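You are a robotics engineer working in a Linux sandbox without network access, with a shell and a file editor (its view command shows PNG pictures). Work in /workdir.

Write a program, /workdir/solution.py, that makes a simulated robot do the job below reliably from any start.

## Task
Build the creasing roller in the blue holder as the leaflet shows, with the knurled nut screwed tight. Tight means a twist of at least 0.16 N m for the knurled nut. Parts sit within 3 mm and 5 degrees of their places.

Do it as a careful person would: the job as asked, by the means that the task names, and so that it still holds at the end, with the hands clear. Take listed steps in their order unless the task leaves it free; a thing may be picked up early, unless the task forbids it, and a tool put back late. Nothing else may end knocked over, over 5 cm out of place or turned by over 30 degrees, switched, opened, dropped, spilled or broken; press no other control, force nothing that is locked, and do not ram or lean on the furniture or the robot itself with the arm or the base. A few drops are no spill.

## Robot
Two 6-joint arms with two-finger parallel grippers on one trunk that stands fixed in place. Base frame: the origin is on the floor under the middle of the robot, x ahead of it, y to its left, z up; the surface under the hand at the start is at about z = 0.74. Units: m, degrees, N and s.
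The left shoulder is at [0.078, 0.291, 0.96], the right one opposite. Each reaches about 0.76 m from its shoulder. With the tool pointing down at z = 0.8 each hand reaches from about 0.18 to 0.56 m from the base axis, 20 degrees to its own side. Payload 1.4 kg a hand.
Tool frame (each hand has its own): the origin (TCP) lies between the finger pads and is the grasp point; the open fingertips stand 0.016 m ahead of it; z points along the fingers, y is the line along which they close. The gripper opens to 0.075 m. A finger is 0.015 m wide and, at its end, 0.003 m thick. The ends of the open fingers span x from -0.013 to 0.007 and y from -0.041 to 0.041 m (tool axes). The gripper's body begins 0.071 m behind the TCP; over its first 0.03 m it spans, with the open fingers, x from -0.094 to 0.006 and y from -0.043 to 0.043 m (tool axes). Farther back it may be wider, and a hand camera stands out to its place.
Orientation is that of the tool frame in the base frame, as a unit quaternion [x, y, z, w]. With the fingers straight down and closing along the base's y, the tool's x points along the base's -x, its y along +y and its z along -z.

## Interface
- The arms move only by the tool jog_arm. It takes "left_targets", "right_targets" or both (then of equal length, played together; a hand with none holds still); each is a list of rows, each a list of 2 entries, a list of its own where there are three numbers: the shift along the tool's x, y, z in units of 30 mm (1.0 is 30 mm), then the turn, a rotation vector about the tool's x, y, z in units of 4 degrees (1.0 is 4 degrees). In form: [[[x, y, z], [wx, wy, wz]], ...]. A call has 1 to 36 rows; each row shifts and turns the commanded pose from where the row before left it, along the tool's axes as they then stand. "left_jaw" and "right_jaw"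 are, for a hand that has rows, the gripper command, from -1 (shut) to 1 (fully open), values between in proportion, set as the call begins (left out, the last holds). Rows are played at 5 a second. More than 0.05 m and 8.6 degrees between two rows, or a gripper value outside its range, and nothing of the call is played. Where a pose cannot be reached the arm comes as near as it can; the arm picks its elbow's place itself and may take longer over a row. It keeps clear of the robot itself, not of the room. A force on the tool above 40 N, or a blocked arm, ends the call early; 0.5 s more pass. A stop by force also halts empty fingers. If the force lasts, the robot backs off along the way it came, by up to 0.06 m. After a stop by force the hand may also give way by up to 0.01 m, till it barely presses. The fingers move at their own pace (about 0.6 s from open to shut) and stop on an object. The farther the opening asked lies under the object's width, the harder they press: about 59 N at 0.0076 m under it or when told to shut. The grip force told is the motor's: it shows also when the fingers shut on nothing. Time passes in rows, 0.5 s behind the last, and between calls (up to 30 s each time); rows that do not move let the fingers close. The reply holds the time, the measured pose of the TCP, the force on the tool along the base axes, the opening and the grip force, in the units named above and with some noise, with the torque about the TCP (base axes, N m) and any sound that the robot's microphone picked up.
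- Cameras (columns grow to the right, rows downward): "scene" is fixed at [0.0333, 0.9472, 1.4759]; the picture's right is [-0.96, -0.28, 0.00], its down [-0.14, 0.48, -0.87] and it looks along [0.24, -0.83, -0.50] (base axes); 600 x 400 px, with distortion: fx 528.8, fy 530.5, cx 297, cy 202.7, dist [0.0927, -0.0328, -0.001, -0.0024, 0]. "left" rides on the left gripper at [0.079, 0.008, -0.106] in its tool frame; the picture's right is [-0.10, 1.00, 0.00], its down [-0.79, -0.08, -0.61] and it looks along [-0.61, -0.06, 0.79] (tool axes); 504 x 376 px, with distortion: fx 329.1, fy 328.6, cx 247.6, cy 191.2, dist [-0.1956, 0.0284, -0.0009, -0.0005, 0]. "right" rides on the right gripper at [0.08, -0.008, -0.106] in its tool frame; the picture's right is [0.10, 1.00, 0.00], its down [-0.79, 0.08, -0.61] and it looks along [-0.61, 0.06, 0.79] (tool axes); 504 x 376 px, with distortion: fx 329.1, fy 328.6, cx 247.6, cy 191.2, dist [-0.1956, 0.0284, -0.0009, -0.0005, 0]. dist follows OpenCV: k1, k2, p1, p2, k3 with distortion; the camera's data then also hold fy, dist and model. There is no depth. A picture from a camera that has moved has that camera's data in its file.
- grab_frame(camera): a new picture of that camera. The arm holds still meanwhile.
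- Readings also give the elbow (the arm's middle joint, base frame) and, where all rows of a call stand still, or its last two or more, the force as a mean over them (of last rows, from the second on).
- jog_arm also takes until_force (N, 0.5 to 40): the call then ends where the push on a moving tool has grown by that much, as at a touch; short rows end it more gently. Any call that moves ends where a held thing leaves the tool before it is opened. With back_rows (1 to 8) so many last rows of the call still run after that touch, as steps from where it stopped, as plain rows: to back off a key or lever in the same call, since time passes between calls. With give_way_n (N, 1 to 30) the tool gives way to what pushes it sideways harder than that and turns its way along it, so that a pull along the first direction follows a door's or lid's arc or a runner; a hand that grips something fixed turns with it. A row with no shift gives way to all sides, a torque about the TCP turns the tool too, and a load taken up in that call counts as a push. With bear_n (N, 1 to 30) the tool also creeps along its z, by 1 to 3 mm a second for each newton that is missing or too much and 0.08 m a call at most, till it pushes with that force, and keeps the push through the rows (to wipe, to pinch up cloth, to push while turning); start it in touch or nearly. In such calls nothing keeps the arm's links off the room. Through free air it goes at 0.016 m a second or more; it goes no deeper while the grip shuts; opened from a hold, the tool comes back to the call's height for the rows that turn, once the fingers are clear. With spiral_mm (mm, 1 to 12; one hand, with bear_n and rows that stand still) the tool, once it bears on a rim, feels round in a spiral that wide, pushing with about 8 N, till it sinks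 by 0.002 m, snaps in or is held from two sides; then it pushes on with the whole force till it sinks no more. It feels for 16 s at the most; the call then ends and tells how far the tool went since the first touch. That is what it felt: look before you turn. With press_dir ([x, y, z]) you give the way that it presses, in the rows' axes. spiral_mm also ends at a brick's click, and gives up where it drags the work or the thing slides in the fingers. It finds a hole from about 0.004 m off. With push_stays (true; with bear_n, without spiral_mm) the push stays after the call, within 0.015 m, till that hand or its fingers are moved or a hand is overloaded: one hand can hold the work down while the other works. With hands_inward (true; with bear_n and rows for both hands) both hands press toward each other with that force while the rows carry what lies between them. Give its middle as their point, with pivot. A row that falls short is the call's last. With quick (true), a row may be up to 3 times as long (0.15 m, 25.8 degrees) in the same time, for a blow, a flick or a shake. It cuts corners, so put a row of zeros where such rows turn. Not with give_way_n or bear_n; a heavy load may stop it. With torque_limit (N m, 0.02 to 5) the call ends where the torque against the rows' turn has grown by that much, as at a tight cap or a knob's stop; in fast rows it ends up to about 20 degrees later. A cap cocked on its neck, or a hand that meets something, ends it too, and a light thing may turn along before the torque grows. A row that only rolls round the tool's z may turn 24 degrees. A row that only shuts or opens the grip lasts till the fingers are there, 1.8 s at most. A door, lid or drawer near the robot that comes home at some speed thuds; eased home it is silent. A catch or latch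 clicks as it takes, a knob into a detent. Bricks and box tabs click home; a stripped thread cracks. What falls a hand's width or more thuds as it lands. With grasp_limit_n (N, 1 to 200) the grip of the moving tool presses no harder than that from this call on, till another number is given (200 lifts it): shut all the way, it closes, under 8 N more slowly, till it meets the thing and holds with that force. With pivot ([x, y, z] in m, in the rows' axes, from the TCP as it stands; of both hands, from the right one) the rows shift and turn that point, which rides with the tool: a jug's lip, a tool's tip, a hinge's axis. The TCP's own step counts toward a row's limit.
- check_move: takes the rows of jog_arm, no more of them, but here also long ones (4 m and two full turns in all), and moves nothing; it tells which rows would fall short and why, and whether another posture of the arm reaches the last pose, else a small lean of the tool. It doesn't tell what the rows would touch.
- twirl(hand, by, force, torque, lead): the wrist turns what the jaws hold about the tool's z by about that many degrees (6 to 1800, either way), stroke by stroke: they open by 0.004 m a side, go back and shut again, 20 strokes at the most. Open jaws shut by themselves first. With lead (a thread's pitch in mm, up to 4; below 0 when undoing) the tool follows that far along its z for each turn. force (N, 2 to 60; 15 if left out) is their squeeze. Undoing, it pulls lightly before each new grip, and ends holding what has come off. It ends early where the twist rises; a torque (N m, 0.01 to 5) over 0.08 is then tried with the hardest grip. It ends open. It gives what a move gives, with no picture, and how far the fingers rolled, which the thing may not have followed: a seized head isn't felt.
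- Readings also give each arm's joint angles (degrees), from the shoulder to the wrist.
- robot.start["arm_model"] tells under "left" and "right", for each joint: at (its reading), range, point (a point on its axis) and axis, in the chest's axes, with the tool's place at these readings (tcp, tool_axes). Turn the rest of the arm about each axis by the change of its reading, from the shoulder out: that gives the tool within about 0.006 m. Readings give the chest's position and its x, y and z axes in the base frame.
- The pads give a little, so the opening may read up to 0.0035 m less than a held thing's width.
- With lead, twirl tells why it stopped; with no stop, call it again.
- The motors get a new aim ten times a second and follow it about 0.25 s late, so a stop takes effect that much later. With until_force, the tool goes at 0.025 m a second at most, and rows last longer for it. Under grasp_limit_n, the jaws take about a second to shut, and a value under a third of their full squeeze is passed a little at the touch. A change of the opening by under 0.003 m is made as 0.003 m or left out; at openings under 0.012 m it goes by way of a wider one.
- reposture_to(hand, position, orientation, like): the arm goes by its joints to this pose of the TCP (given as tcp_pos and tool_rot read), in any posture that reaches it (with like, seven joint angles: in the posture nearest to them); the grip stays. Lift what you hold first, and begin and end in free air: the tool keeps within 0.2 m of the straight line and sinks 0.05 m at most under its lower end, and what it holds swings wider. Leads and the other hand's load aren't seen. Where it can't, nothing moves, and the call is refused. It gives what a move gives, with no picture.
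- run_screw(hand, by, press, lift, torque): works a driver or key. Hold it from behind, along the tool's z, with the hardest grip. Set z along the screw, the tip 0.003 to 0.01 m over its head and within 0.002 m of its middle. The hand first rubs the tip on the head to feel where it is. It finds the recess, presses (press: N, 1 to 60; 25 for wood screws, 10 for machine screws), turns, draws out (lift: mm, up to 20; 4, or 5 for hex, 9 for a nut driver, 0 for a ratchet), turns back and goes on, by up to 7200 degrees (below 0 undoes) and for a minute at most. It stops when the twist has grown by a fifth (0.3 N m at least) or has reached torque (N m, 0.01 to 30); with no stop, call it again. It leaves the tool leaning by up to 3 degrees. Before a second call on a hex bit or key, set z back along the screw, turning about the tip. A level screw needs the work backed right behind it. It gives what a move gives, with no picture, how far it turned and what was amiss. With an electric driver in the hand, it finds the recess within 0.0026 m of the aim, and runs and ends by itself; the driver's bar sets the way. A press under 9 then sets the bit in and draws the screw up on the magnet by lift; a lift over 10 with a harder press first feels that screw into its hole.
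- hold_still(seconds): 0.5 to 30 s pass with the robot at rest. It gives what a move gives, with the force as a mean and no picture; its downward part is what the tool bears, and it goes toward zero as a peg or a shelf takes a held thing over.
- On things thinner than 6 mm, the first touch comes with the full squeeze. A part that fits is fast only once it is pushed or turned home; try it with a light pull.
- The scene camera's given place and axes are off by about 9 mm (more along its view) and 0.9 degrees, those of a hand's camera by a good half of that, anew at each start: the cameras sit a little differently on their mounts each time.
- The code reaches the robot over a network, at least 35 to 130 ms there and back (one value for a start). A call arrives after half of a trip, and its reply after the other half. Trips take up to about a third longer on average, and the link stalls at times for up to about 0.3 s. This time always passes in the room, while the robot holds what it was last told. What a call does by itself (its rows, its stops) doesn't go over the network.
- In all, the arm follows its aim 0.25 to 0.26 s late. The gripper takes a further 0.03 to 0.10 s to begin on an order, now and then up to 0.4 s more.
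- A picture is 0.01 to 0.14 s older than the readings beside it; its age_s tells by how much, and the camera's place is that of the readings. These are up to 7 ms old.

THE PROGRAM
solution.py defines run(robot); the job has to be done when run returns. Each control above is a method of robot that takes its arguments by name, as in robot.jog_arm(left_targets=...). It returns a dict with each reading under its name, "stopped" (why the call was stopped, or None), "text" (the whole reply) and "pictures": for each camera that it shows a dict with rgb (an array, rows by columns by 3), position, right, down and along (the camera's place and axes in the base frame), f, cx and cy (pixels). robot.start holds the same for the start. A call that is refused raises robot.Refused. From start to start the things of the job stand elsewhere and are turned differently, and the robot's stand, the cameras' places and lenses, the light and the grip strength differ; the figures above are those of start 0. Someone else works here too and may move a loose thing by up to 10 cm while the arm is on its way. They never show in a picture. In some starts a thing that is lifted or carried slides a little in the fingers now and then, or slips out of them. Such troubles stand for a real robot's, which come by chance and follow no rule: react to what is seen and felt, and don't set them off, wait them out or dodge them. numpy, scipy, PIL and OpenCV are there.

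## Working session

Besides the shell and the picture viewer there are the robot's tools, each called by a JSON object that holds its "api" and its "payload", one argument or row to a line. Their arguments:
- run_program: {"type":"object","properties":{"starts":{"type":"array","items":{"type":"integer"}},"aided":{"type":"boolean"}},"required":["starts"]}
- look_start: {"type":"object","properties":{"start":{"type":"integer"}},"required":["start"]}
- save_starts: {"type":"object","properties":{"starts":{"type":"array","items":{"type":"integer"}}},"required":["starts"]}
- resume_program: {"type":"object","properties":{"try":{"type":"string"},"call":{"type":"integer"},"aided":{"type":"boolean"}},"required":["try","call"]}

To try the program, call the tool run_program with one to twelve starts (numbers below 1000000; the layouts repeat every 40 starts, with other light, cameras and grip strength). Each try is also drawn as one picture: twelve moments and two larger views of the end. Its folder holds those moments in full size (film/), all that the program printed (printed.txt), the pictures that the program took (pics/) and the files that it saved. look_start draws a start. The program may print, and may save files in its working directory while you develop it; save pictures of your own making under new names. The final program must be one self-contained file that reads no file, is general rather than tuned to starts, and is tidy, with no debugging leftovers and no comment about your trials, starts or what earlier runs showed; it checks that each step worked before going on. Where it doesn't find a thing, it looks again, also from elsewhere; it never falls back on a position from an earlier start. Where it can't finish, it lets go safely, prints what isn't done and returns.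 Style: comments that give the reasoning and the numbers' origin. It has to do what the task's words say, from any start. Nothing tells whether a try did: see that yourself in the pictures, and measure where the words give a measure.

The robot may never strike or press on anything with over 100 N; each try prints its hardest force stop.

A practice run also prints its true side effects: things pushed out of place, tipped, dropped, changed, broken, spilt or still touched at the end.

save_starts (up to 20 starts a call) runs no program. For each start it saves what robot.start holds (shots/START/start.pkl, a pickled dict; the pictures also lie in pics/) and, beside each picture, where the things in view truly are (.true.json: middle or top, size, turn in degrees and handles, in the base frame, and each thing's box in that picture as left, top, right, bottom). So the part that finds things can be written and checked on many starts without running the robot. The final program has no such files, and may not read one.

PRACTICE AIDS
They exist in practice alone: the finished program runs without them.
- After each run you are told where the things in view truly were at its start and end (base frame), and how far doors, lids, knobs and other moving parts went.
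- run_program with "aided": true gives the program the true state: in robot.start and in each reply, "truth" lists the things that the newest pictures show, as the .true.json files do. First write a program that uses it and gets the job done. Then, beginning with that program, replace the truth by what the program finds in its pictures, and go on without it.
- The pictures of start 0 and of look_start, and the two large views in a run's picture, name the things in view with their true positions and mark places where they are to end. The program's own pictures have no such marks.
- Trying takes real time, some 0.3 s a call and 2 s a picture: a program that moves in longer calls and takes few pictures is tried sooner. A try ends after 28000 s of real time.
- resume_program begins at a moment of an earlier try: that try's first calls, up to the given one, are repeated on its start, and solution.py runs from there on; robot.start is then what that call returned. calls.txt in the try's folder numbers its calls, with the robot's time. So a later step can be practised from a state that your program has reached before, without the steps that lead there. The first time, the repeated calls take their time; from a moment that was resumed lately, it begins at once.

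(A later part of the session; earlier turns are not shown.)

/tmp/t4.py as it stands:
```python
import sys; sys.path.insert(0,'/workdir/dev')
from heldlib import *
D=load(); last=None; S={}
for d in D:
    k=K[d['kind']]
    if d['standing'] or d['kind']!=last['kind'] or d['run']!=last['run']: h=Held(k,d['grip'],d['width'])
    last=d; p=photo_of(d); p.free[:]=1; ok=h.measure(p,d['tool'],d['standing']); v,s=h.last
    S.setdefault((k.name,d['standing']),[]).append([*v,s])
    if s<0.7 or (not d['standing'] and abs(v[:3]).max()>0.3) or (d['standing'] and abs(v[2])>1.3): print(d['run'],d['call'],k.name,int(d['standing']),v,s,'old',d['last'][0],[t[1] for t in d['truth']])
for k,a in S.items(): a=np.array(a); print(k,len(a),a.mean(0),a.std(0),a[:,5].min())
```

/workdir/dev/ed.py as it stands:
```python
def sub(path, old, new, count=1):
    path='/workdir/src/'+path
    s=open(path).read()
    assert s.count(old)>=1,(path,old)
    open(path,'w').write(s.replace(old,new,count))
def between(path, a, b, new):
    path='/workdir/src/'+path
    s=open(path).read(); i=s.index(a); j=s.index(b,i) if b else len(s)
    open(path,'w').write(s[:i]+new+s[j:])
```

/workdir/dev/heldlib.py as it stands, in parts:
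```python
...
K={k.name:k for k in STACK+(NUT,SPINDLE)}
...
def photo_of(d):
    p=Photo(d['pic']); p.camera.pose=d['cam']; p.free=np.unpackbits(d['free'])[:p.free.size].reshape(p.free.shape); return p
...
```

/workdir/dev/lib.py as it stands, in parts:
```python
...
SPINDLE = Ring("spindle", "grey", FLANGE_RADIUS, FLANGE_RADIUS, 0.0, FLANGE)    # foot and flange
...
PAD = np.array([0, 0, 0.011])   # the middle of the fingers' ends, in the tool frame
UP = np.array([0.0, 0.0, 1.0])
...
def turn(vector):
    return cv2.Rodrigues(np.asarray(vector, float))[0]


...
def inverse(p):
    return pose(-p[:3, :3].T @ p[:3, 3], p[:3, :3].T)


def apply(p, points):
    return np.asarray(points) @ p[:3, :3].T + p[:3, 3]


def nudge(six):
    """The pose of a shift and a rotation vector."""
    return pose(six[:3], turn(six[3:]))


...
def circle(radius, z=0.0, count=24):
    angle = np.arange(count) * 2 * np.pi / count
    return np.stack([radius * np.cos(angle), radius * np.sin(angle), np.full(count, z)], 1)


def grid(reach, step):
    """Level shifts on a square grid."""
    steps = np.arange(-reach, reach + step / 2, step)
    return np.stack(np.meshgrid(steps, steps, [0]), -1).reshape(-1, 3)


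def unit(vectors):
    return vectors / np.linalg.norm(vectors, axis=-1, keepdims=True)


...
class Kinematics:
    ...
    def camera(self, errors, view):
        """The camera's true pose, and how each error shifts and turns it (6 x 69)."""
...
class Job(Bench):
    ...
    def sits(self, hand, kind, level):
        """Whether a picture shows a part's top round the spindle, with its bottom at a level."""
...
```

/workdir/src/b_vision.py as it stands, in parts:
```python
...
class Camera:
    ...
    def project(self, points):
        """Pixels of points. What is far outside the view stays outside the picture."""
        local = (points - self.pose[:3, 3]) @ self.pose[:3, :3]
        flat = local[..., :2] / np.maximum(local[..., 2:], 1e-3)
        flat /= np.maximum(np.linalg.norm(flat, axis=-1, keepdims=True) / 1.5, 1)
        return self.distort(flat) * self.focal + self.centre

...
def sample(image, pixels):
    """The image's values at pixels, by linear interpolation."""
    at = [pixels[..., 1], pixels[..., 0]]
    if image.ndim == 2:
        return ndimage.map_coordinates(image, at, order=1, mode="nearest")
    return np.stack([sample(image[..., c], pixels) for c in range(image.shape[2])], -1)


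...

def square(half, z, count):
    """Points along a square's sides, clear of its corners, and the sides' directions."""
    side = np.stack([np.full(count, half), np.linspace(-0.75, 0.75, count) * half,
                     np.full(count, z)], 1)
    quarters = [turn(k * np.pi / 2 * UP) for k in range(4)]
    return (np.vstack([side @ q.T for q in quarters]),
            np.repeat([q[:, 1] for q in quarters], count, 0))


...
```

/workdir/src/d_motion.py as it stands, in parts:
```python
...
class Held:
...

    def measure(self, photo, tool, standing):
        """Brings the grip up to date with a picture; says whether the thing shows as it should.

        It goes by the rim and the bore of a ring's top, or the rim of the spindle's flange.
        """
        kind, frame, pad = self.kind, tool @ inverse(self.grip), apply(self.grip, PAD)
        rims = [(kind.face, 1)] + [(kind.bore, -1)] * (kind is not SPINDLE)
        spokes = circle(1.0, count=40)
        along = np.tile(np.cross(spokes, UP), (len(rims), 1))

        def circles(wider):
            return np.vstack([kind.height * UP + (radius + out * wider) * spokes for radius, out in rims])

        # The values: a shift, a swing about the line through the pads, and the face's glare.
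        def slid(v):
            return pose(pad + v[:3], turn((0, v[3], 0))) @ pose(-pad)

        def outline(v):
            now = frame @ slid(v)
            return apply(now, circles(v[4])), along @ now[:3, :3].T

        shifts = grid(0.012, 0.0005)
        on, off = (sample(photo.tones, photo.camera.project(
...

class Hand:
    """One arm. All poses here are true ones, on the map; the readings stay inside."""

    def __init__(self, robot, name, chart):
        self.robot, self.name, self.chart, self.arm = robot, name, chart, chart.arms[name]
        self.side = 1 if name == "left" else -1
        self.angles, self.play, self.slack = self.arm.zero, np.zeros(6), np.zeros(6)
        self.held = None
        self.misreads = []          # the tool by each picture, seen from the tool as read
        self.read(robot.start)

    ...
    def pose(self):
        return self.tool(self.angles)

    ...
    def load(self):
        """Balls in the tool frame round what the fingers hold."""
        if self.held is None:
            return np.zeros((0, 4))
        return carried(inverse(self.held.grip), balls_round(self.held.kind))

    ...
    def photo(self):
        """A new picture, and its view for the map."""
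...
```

View /workdir/v/a.png

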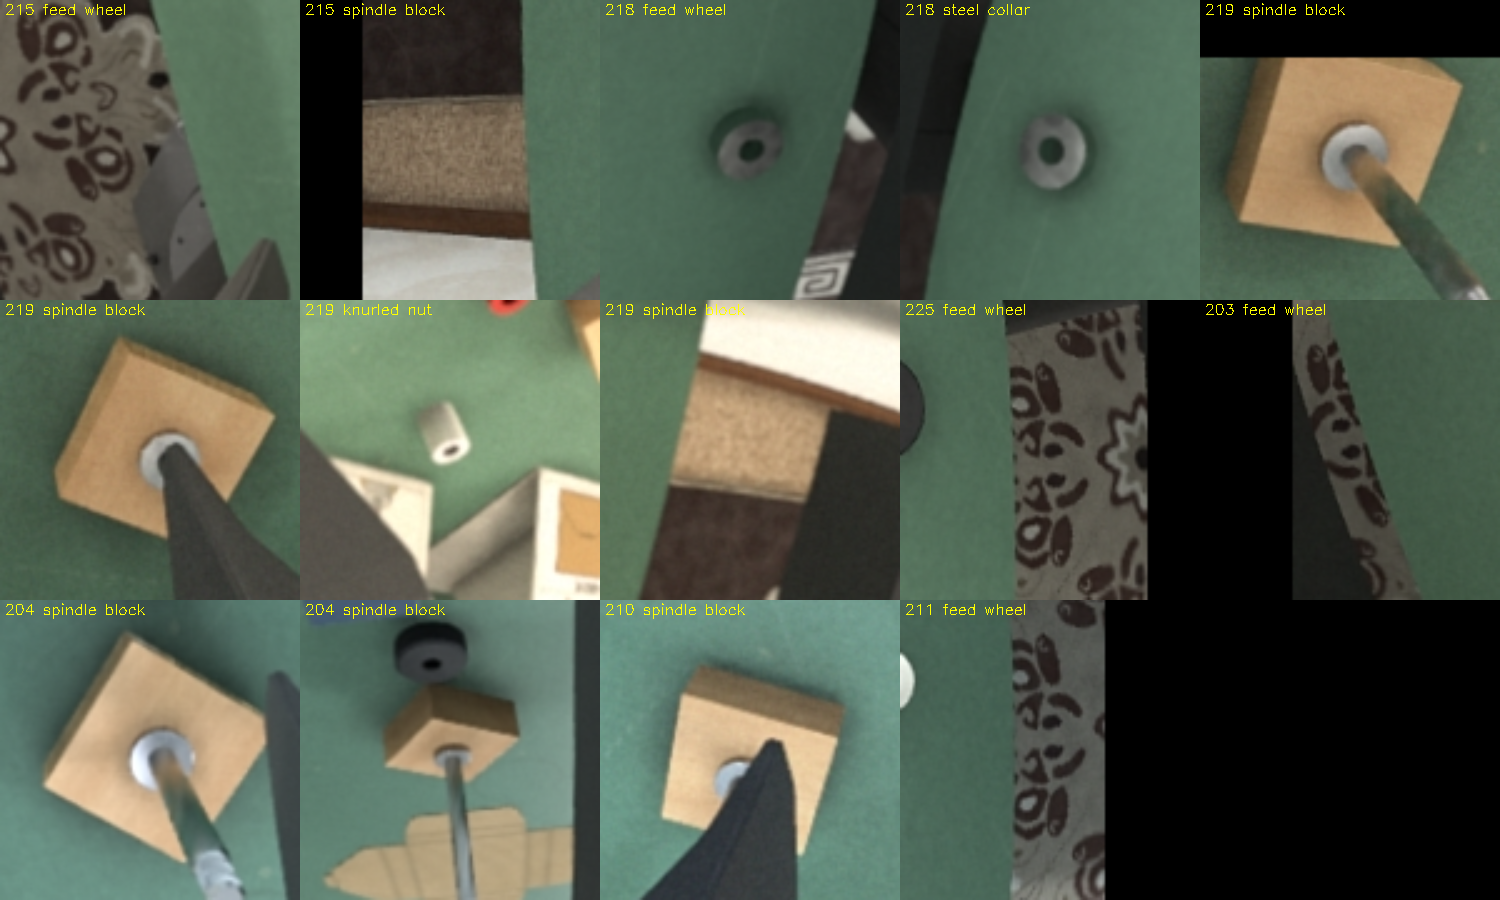

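```bash
cd /workdir; cat > /tmp/e6.py <<'E'
import sys; sys.path.insert(0,'/workdir/dev')
from ed import *
sub('b_vision.py','def square(half, z, count):','''def top_circles(kind, glare):
    """The rim and the bore of a ring's top, or the rim of the spindle's flange."""
    radii = [kind.face + glare] + [kind.bore - glare] * (kind is not SPINDLE)
    return np.vstack([circle(radius, kind.height, 40) for radius in radii])


def slid(values, pivot):
    """The pose of a shift, and of a swing about the line along y through a pivot."""
    return pose(pivot + values[:3], turn((0, values[3], 0))) @ pose(-pivot)


def fit_top(photo, kind, frame, spread, guess, pivot=np.zeros(3)):
    """Fits those circles. The values are as for slid, and last what glare adds to the face."""
    def outline(values):
        now, points = frame @ slid(values, pivot), top_circles(kind, values[4])
        return apply(now, points), unit(np.cross(points, UP)) @ now[:3, :3].T

    # On its near side, the flange is brighter than its own wall, whose foot is an edge too.
    toward = unit(apply(inverse(frame), photo.camera.pose[:3, 3]) * (1, 1, 0))
    rising = kind is SPINDLE and circle(1.0, count=40) @ toward > 0.4
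    return photo.fit(outline, np.zeros(5), (*spread, 0.00005), (3, 3, 2, 1.5), rising, guess)


def find_top(photo, kind, frame, height=1e-5):
    """The same for an upright thing up to 12 mm beside a frame, and about height off its level.

    Returns None unless the circles stand out.
    """
    shifts = grid(0.012, 0.0005)
    on, off = (sample(photo.tones, photo.camera.project(
        apply(frame, shifts[:, None] + top_circles(kind, step)[::2]))) for step in (-0.0007, 0.0007))
    contrast = np.tanh(np.linalg.norm(on - off, axis=2) / 0.15).mean(1)
    best = np.argmax(contrast - 0.1 * np.linalg.norm(shifts, axis=1) / 0.012)
    fit = fit_top(photo, kind, frame, (0.01, 0.01, height, 1e-4), (*shifts[best], 0, 0))
    photo.contrast = contrast[best]  # DEV
    return fit


def square(half, z, count):''')
between('d_motion.py','    def measure(self, photo','\n\nclass Hand:','''    def measure(self, photo, tool, standing):
        """Brings the grip up to date with a picture; says whether the thing shows as it should."""
        frame, pad = tool @ inverse(self.grip), apply(self.grip, PAD)
        # Where it was just gripped, its size in the picture tells how deep it sits.
        fit = find_top(photo, self.kind, frame, 0.001 if standing else 1e-5)
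        if not standing and np.linalg.norm(fit.values[:2]) > 0.0003:
            # A picture hardly tells a slide down from one toward the camera, but weight makes
            # a thing slide down, by some millimetres, and swing by some degrees on the pads.
            fit = fit_top(photo, self.kind, frame, (0.0006, 0.0006, 0.003, 0.06), fit.values, pad)
        self.last = fit.values * (1e3, 1e3, 1e3, 57.3, 1e3), fit.support  # DEV
        if fit.support < 0.5:
            return False
        self.grip = inverse(slid(fit.values, pad)) @ self.grip
        return True
''')
E
python /tmp/e6.py; bash dev/build.sh; cd /tmp; python t4.py | cut -c1-150 | grep -v "^(" ; cat > t10.py <<'E'
import sys; sys.path.insert(0,'/workdir/dev')
from heldlib import *
rng=np.random.default_rng(0); D=load(); P={}; N={}
for d in D[::2]:
    k=K[d['kind']]; p=photo_of(d); p.free[:]=1; f=d['tool']@inverse(d['after'])
    fit=find_top(p,k,f); P.setdefault(k.name,[]).append((fit.support,p.contrast))
    # negatives: same distance, another direction
    for _ in range(2):
        eye=p.camera.pose; w=rng.uniform(-1,1,3)*(0.35,0.55,0); 
        if np.linalg.norm(w)<0.3: continue
        g=eye@nudge(np.r_[0,0,0,w])@inverse(eye)@f
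        fit=find_top(p,k,g); N.setdefault(k.name,[]).append((fit.support,p.contrast))
for n in K:
    a,b=np.array(P[n]),np.array(N[n]); print(n,'pos min',a.min(0),'5%',np.percentile(a,5,axis=0),'neg 50/90/99/max',*np.percentile(b,[50,90,99,100],axis=0),'prod',a.prod(1).min().round(2),np.sort(b.prod(1))[-3:])
E
python t10.py
```

```text
031_start202 312 knurled nut 0 [ 0.25 -0.02 -2.17 -2.37  0.  ] 0.9125 old [ 0.19 -0.02 -2.18 -2.51  5.37] [2]
031_start204 44 spindle 0 [-0.48 -0.28 -1.35 -0.49  0.02] 0.925 old [-0.39 -0.29 -1.93 -0.75 12.94] [1]
031_start204 172 creasing wheel 0 [-1.46 -0.01 -0.22 -1.27 -0.  ] 0.9625 old [-0.45 -0.06 -0.65 -1.36  6.5 ] [0, 2]
031_start207 126 short spacer 1 [-0.92  0.15  1.42 -0.    0.  ] 0.875 old [0.6  0.28 0.   0.   6.51] [0]
031_start207 385 knurled nut 1 [-0.71 -0.24  1.4  -0.    0.  ] 0.8875 old [ 0.72 -0.42  0.    0.    5.43] [0]
031_start212 336 steel collar 0 [ 0.36  0.05 -2.4  -2.44  0.01] 0.8375 old [ 0.02  0.   -2.01  0.89  6.47] [2]
031_start212 372 knurled nut 0 [-0.3   0.02 -0.37 -0.68 -0.03] 0.7875 old [-0.17  0.02 -0.46 -0.96  5.4 ] [0]
031_start213 39 spindle 1 [ 0.87  0.39 -1.4   0.   -0.04] 0.8 old [-0.08  0.31  0.    0.   12.64] [0]
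031_start213 77 feed wheel 1 [-1.23  0.32  1.43  0.    0.  ] 0.6875 old [0.23 0.47 0.   0.   6.61] [0]
031_start213 88 feed wheel 0 [-0.03  0.08 -0.    0.   -0.  ] 0.65 old [-0.02  0.08  0.    0.    6.48] [0]
032_start215 46 spindle 0 [-0.26  0.03 -2.   -0.53  0.01] 0.875 old [-0.26  0.03 -2.02 -0.55 12.83] [1]
032_start216 134 short spacer 1 [ 1.92  0.47 -1.66 -0.   -0.02] 0.8875 old [-1.49  0.11 -0.   -0.   12.57  6.26] [0]
032_start218 216 long spacer 0 [ 0.29  0.   -2.71 -0.73  0.  ] 0.9 old [ 0.23  0.01 -2.63 -0.81 12.94  6.4 ] [0]
032_start218 307 steel collar 1 [-0.73 -1.62  1.32 -0.    0.02] 0.925 old [-0.38 -1.69  0.   -0.   16.1   6.49] [0]
032_start218 367 knurled nut 0 [-0.25  0.03 -0.34  1.83 -0.03] 0.8625 old [-0.38  0.   -0.    0.   14.42  5.35] [2]
032_start219 50 spindle 0 [-0.57 -0.27 -3.97 -0.78  0.02] 0.825 old [-0.32 -0.31 -5.25 -1.36 13.02] [1]
032_start221 43 spindle 0 [-0.02 -0.1   0.   -0.    0.04] 0.675 old [-0.01 -0.07  0.   -0.   12.83] [2]
032_start221 260 creasing wheel 0 [ 0.21  0.06 -1.02 -3.03  0.01] 0.95 old [ 0.14  0.07 -0.93 -3.05 20.84  6.43] [0, 3]
032_start222 221 long spacer 0 [ 0.35 -0.   -0.23  1.47 -0.01] 0.8125 old [ 0.24  0.01 -0.13  1.42 12.92  6.4 ] [2]
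032_start222 302 steel collar 0 [-0.67  0.   -0.15 -4.48  0.04] 0.8375 old [-0.4  -0.02 -0.32 -4.3  15.89  6.4 ] [4]
032_start224 233 creasing wheel 1 [-0.64  0.24  0.33 -0.    0.01] 0.6875 old [-0.46  0.29  0.   -0.   21.09  6.49] [0, 0]
feed wheel pos min [0.7  0.84] 5% [0.74 0.88] neg 50/90/99/max [0.33 0.38] [0.43 0.53] [0.47 0.66] [0.47 0.67] prod 0.64 [0.21 0.23 0.28]
short spacer pos min [0.72 0.96] 5% [0.76 0.96] neg 50/90/99/max [0.35 0.42] [0.47 0.56] [0.55 0.65] [0.56 0.68] prod 0.7 [0.25 0.25 0.29]
creasing wheel pos min [0.88 0.94] 5% [0.91 0.95] neg 50/90/99/max [0.33 0.4 ] [0.42 0.55] [0.5  0.69] [0.54 0.72] prod 0.83 [0.24 0.25 0.28]
long spacer pos min [0.3  0.72] 5% [0.8  0.76] neg 50/90/99/max [0.32 0.39] [0.41 0.56] [0.5  0.75] [0.51 0.77] prod 0.23 [0.24 0.25 0.32]
steel collar pos min [0.55 0.85] 5% [0.8  0.89] neg 50/90/99/max [0.33 0.34] [0.46 0.51] [0.49 0.66] [0.5  0.71] prod 0.47 [0.22 0.22 0.23]
knurled nut pos min [0.72 0.82] 5% [0.77 0.84] neg 50/90/99/max [0.34 0.39] [0.46 0.62] [0.51 0.81] [0.51 0.84] prod 0.61 [0.26 0.3  0.4 ]
spindle pos min [0.72 0.77] 5% [0.75 0.79] neg 50/90/99/max [0.3  0.31] [0.42 0.63] [0.56 0.79] [0.65 0.8 ] prod 0.59 [0.26 0.32 0.51]
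```

```bash
cd /workdir; wc -l src/*.py; cat dev/build.sh; cat src/a_base.py
```

```text
  244 src/a_base.py
  399 src/b_vision.py
  205 src/c_map.py
  271 src/d_motion.py
  318 src/e_job.py
  381 src/f_steps.py
   26 src/z_dev.py
 1844 total
#!/bin/bash
cat /workdir/src/[a-z]_*.py > /workdir/dev/lib.py
"""Builds the creasing roller: spindle into the holder, six rings on, knurled nut tight."""
from collections import namedtuple
from copy import copy
from functools import partial
from itertools import accumulate, product

import cv2
import numpy as np
from scipy import ndimage

# ----------------------------------------------------------------------------------------
# The job. Sizes (m) and colours were measured on the parts; the order is the leaflet's.
# ----------------------------------------------------------------------------------------
TABLE = 0.74
Ring = namedtuple("Ring", "name tint radius face bore height")      # face: its flat top's radius
FEED_WHEEL = Ring("feed wheel", "black", 0.023, 0.02107, 0.0065, 0.018)
SHORT_SPACER = Ring("short spacer", "red", 0.013, 0.01295, 0.0064, 0.016)
CREASING_WHEEL = Ring("creasing wheel", "gold", 0.024, 0.0209, 0.00647, 0.014)
LONG_SPACER = Ring("long spacer", "grey", 0.013, 0.01297, 0.0064, 0.032)
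COLLAR = Ring("steel collar", "grey", 0.016, 0.0159, 0.00645, 0.012)
NUT = Ring("knurled nut", "grey", 0.0147, 0.01447, 0.00535, 0.015)
STACK = (FEED_WHEEL, SHORT_SPACER, CREASING_WHEEL, LONG_SPACER, CREASING_WHEEL, COLLAR)

Box = namedtuple("Box", "name tint half height")
HOLDER = Box("holder", "blue", 0.0298, 0.0337)
BLOCK = Box("spindle block", "wood", 0.0349, 0.0297)
SOCKET = 0.0076                 # half the width of the holder's square socket

# The spindle, measured up from the end of its square foot.
FOOT, FLANGE, SHOULDER, TIP = 0.022, 0.028, 0.132, 0.1524
FLANGE_RADIUS, SHAFT_RADIUS, THREAD_RADIUS, END_RADIUS = 0.01285, 0.006, 0.0049, 0.00395
SPINDLE = Ring("spindle", "grey", FLANGE_RADIUS, FLANGE_RADIUS, 0.0, FLANGE)    # foot and flange
PITCH = 0.0015
NUT_ENTRY = 0.0098              # so far the nut slides over the tip before its thread takes

WIDE = 0.075                    # the gripper's full opening
PAD = np.array([0, 0, 0.011])   # the middle of the fingers' ends, in the tool frame
UP = np.array([0.0, 0.0, 1.0])


class Trouble(Exception):
    """A step that could not be done."""


class Askew(Trouble):
    """What the fingers hold has to be put down and taken anew."""


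class Slipped(Trouble):
    """What the fingers held has left them."""

    def __init__(self, hand, kind):
        super().__init__("the %s slipped out of the fingers" % kind.name)
        self.hand = hand


# ----------------------------------------------------------------------------------------
# Poses are 4 x 4 matrices.
# ----------------------------------------------------------------------------------------
def turn(vector):
    return cv2.Rodrigues(np.asarray(vector, float))[0]


def turn_vector(rotation):
    return cv2.Rodrigues(np.ascontiguousarray(rotation))[0].ravel()


def pose(place=(0, 0, 0), rotation=np.eye(3)):
    result = np.eye(4)
    result[:3, :3], result[:3, 3] = rotation, place
    return result


def squared(axes):
    """The rotation nearest to three rounded axes."""
    u, _, v = np.linalg.svd(np.transpose(axes))
    return u @ v


def inverse(p):
    return pose(-p[:3, :3].T @ p[:3, 3], p[:3, :3].T)


def apply(p, points):
    return np.asarray(points) @ p[:3, :3].T + p[:3, 3]


def nudge(six):
    """The pose of a shift and a rotation vector."""
    return pose(six[:3], turn(six[3:]))


def gap(a, b):
    """Shift and rotation vector, in base axes, that lead from pose a to pose b."""
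    return np.concatenate([b[:3, 3] - a[:3, 3], turn_vector(b[:3, :3] @ a[:3, :3].T)])


def moved(p, six):
    return pose(p[:3, 3] + six[:3], turn(six[3:]) @ p[:3, :3])


def raised(p, height):
    return pose(height * UP) @ p


def spun(degrees, place=(0, 0, 0)):
    """An upright frame, turned about the vertical."""
    return pose(place, turn(np.radians(degrees) * UP))


def leaning(tilt):
    """Tool axes with the fingers pointing down and, by tilt degrees, along +x."""
    return turn([0, -np.radians(tilt), 0]) @ np.diag([-1.0, 1.0, -1.0])


def circle(radius, z=0.0, count=24):
    angle = np.arange(count) * 2 * np.pi / count
    return np.stack([radius * np.cos(angle), radius * np.sin(angle), np.full(count, z)], 1)


def grid(reach, step):
    """Level shifts on a square grid."""
    steps = np.arange(-reach, reach + step / 2, step)
    return np.stack(np.meshgrid(steps, steps, [0]), -1).reshape(-1, 3)


def unit(vectors):
    return vectors / np.linalg.norm(vectors, axis=-1, keepdims=True)


def finger_corners(opening, side):
    """Hull of one finger in the tool frame: thin at its end, flaring toward the rail."""
    corners = np.array([(0.006, 0, 0.016), (0.006, 0.003, 0.016), (-0.006, 0, 0.016),
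                        (-0.006, 0.003, 0.016), (0.006, -0.002, -0.065), (0.006, 0.026, -0.060),
                        (-0.085, -0.002, -0.060), (-0.085, 0.026, -0.060)])
    return (corners + (0, opening / 2, 0)) * (1, side, 1)


# ----------------------------------------------------------------------------------------
# An arm's kinematics, with the errors that lie between its readings and the truth.
# ----------------------------------------------------------------------------------------
class Kinematics:
    """Six joints and the tool as a chain of frames, each with its z along the joint's axis.

    The errors of an arm are 69 numbers: a small shift and turn of each of the 7 frames, the
    camera's seat on the hand, each joint's zero error, its flex under load and its play, and
    a drift of the tool in the base frame, which the joints share out among themselves.
    """
    SEAT, ZERO, FLEX, PLAY, DRIFT = (slice(a, min(a + 6, 69)) for a in range(42, 69, 6))
    COUNT = 69
    # What each usually is and how far it may be from that (m, rad, rad per N m), as
    # measured on these arms. The wrist's zero errors reach some degrees.
    USUAL = np.concatenate([np.zeros(54), np.radians([0, 0.05, 0.04, 0.42, 1.25, 0]),
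                            np.radians([-0.1, -0.02, -0.01, 0, -0.035, -0.02]), np.zeros(3)])
    SPREAD = np.concatenate([
        np.tile([0.0008] * 3 + [0.004] * 3, 7), [0.004, 0.004, 0.007] + [0.007] * 3,
        np.radians([0.5, 0.4, 0.4, 3.2, 2.0, 3.4]), np.radians([0.02, 0.05, 0.05, 0.15, 0.3, 0.02]),
        np.radians([0.05] + [0.03] * 5), [0.002, 0.004, 0.003]])
    DROOP = np.radians([0, -0.85, 0])       # the usual turn of the shoulder, in base axes
    # Most of the drift makes up for the zero error of the wrist's pitch, 0.24 m above the
    # tool, so that the tool is off by degrees but only by millimetres (m per rad).
    DRIFT_BY_PITCH = np.array([0.24, 0, -0.05])
    STRAIGHT = np.radians(14)               # the elbow's angle at full stretch
    # Rough masses (kg) between one frame and the next; only their pattern matters.
    MASSES = np.array([0.0, 1.2, 0.9, 0.4, 0.4, 0.7])

    def __init__(self, start, name):
        model, chest = start["arm_model"][name], np.array(start["chest position"])
        self.joints = [i for i, (low, high) in enumerate(model["range"]) if high > low]
        self.zero = np.radians(model["at"])[self.joints]
        self.low, self.high = np.radians(model["range"])[self.joints].T
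        frames = [np.eye(4)]
        for i in self.joints:
            z = unit(np.array(model["axis"][i]))
            x = unit(np.cross(z, np.eye(3)[np.argmin(abs(z))]))
            frames.append(pose(chest + model["point"][i], np.stack([x, np.cross(z, x), z], 1)))
        frames.append(pose(chest + model["tcp"], squared(model["tool_axes"])))
        self.links = [inverse(a) @ b for a, b in zip(frames, frames[1:])]
        self.shoulder = frames[1][:3, 3]
        self.seat = inverse(frames[-1]) @ Camera.place(start["pictures"][name])
        self.usual = self.USUAL.copy()
        self.usual[3:6] = self.DROOP @ frames[1][:3, :3]

    def chain(self, angles, links=None):
        """The frame in which each joint turns, and last the tool's."""
        links = self.links if links is None else links
        cos, sin = np.cos(angles - self.zero), np.sin(angles - self.zero)
        turns = np.tile(np.eye(4), (6, 1, 1))
        turns[:, 0, 0], turns[:, 0, 1], turns[:, 1, 0], turns[:, 1, 1] = cos, -sin, sin, cos
        return np.array(list(accumulate([links[0], *(turns @ links[1:])], np.matmul)))

    @staticmethod
    def slope(frames):
        """How each joint shifts and turns the tool, a row for each."""
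        axes = frames[:6, :3, 2]
        return np.hstack([np.cross(axes, frames[6, :3, 3] - frames[:6, :3, 3]), axes])

    def solve(self, target, angles, tool=None):
        """Joint angles for a pose, found from a guess, and whether they reach it.

        tool(angles) gives the pose that is meant, if that isn't the tool's as it is read.
        """
        last, scale = np.inf, (1, 1, 1, 0.2, 0.2, 0.2)
        for _ in range(25):
            frames = self.chain(angles)
            miss = gap(tool(angles) if tool else frames[6], target) * scale
            if miss @ miss < 1e-10 or abs(last - miss @ miss) < 1e-3 * miss @ miss:
                break
            last, slope = miss @ miss, self.slope(frames) * scale
            step = np.linalg.solve(slope @ slope.T + 1e-5 * np.eye(6), slope @ miss)
            angles = np.clip(angles + step * min(1, 0.5 / abs(step).max()), self.low, self.high)
        return angles, miss @ miss < 1e-8

    def levers(self, angles, play):
        """How far each error turns the joints away from their readings (6 x 69)."""
        frames = self.chain(angles)
        places = frames[:, :3, 3]
        middles = (places[:-1] + places[1:]) / 2
        middles[5] = places[5] + 0.04 * frames[6, :3, 2]
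        borne = np.triu(np.tile(self.MASSES, (6, 1)))
        moments = borne @ middles - borne.sum(1, keepdims=True) * places[:6]
        loads = (frames[:6, :3, 2] * np.cross(moments, -9.81 * UP)).sum(1)
        # Near full stretch, the drift takes a large share from the elbow.
        slope = self.slope(frames)
        shares = (slope @ np.linalg.inv(slope.T @ slope + 0.01 ** 2 * np.eye(6)))[:, :3]
        zeros = np.eye(6) + np.outer(shares @ self.DRIFT_BY_PITCH, np.eye(6)[3])
        return np.hstack([np.zeros((6, 48)), zeros, np.diag(loads), np.diag(play), shares])

    def flawed(self, errors):
        """The links as they truly are."""
        return [link @ nudge(error) for link, error in zip(self.links, errors[:42].reshape(7, 6))]

    def camera(self, errors, view):
        """The camera's true pose, and how each error shifts and turns it (6 x 69)."""
        frames = self.chain(view.angles + view.levers @ errors + view.slack, self.flawed(errors))
        eye = frames[6] @ self.seat @ nudge(errors[self.SEAT])
        frames = np.concatenate([frames, [eye]])
        axes = frames[:, :3, :3].transpose(0, 2, 1)
        slope = np.zeros((8, 6, 6))
        slope[:, :3, :3] = slope[:, 3:, 3:] = axes
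        slope[:, 3:, :3] = np.cross(axes, (eye[:3, 3] - frames[:, :3, 3])[:, None])
        by_errors = slope[:6, 5].T @ view.levers
        by_errors[:, :48] = slope.reshape(48, 6).T
        return eye, by_errors
```

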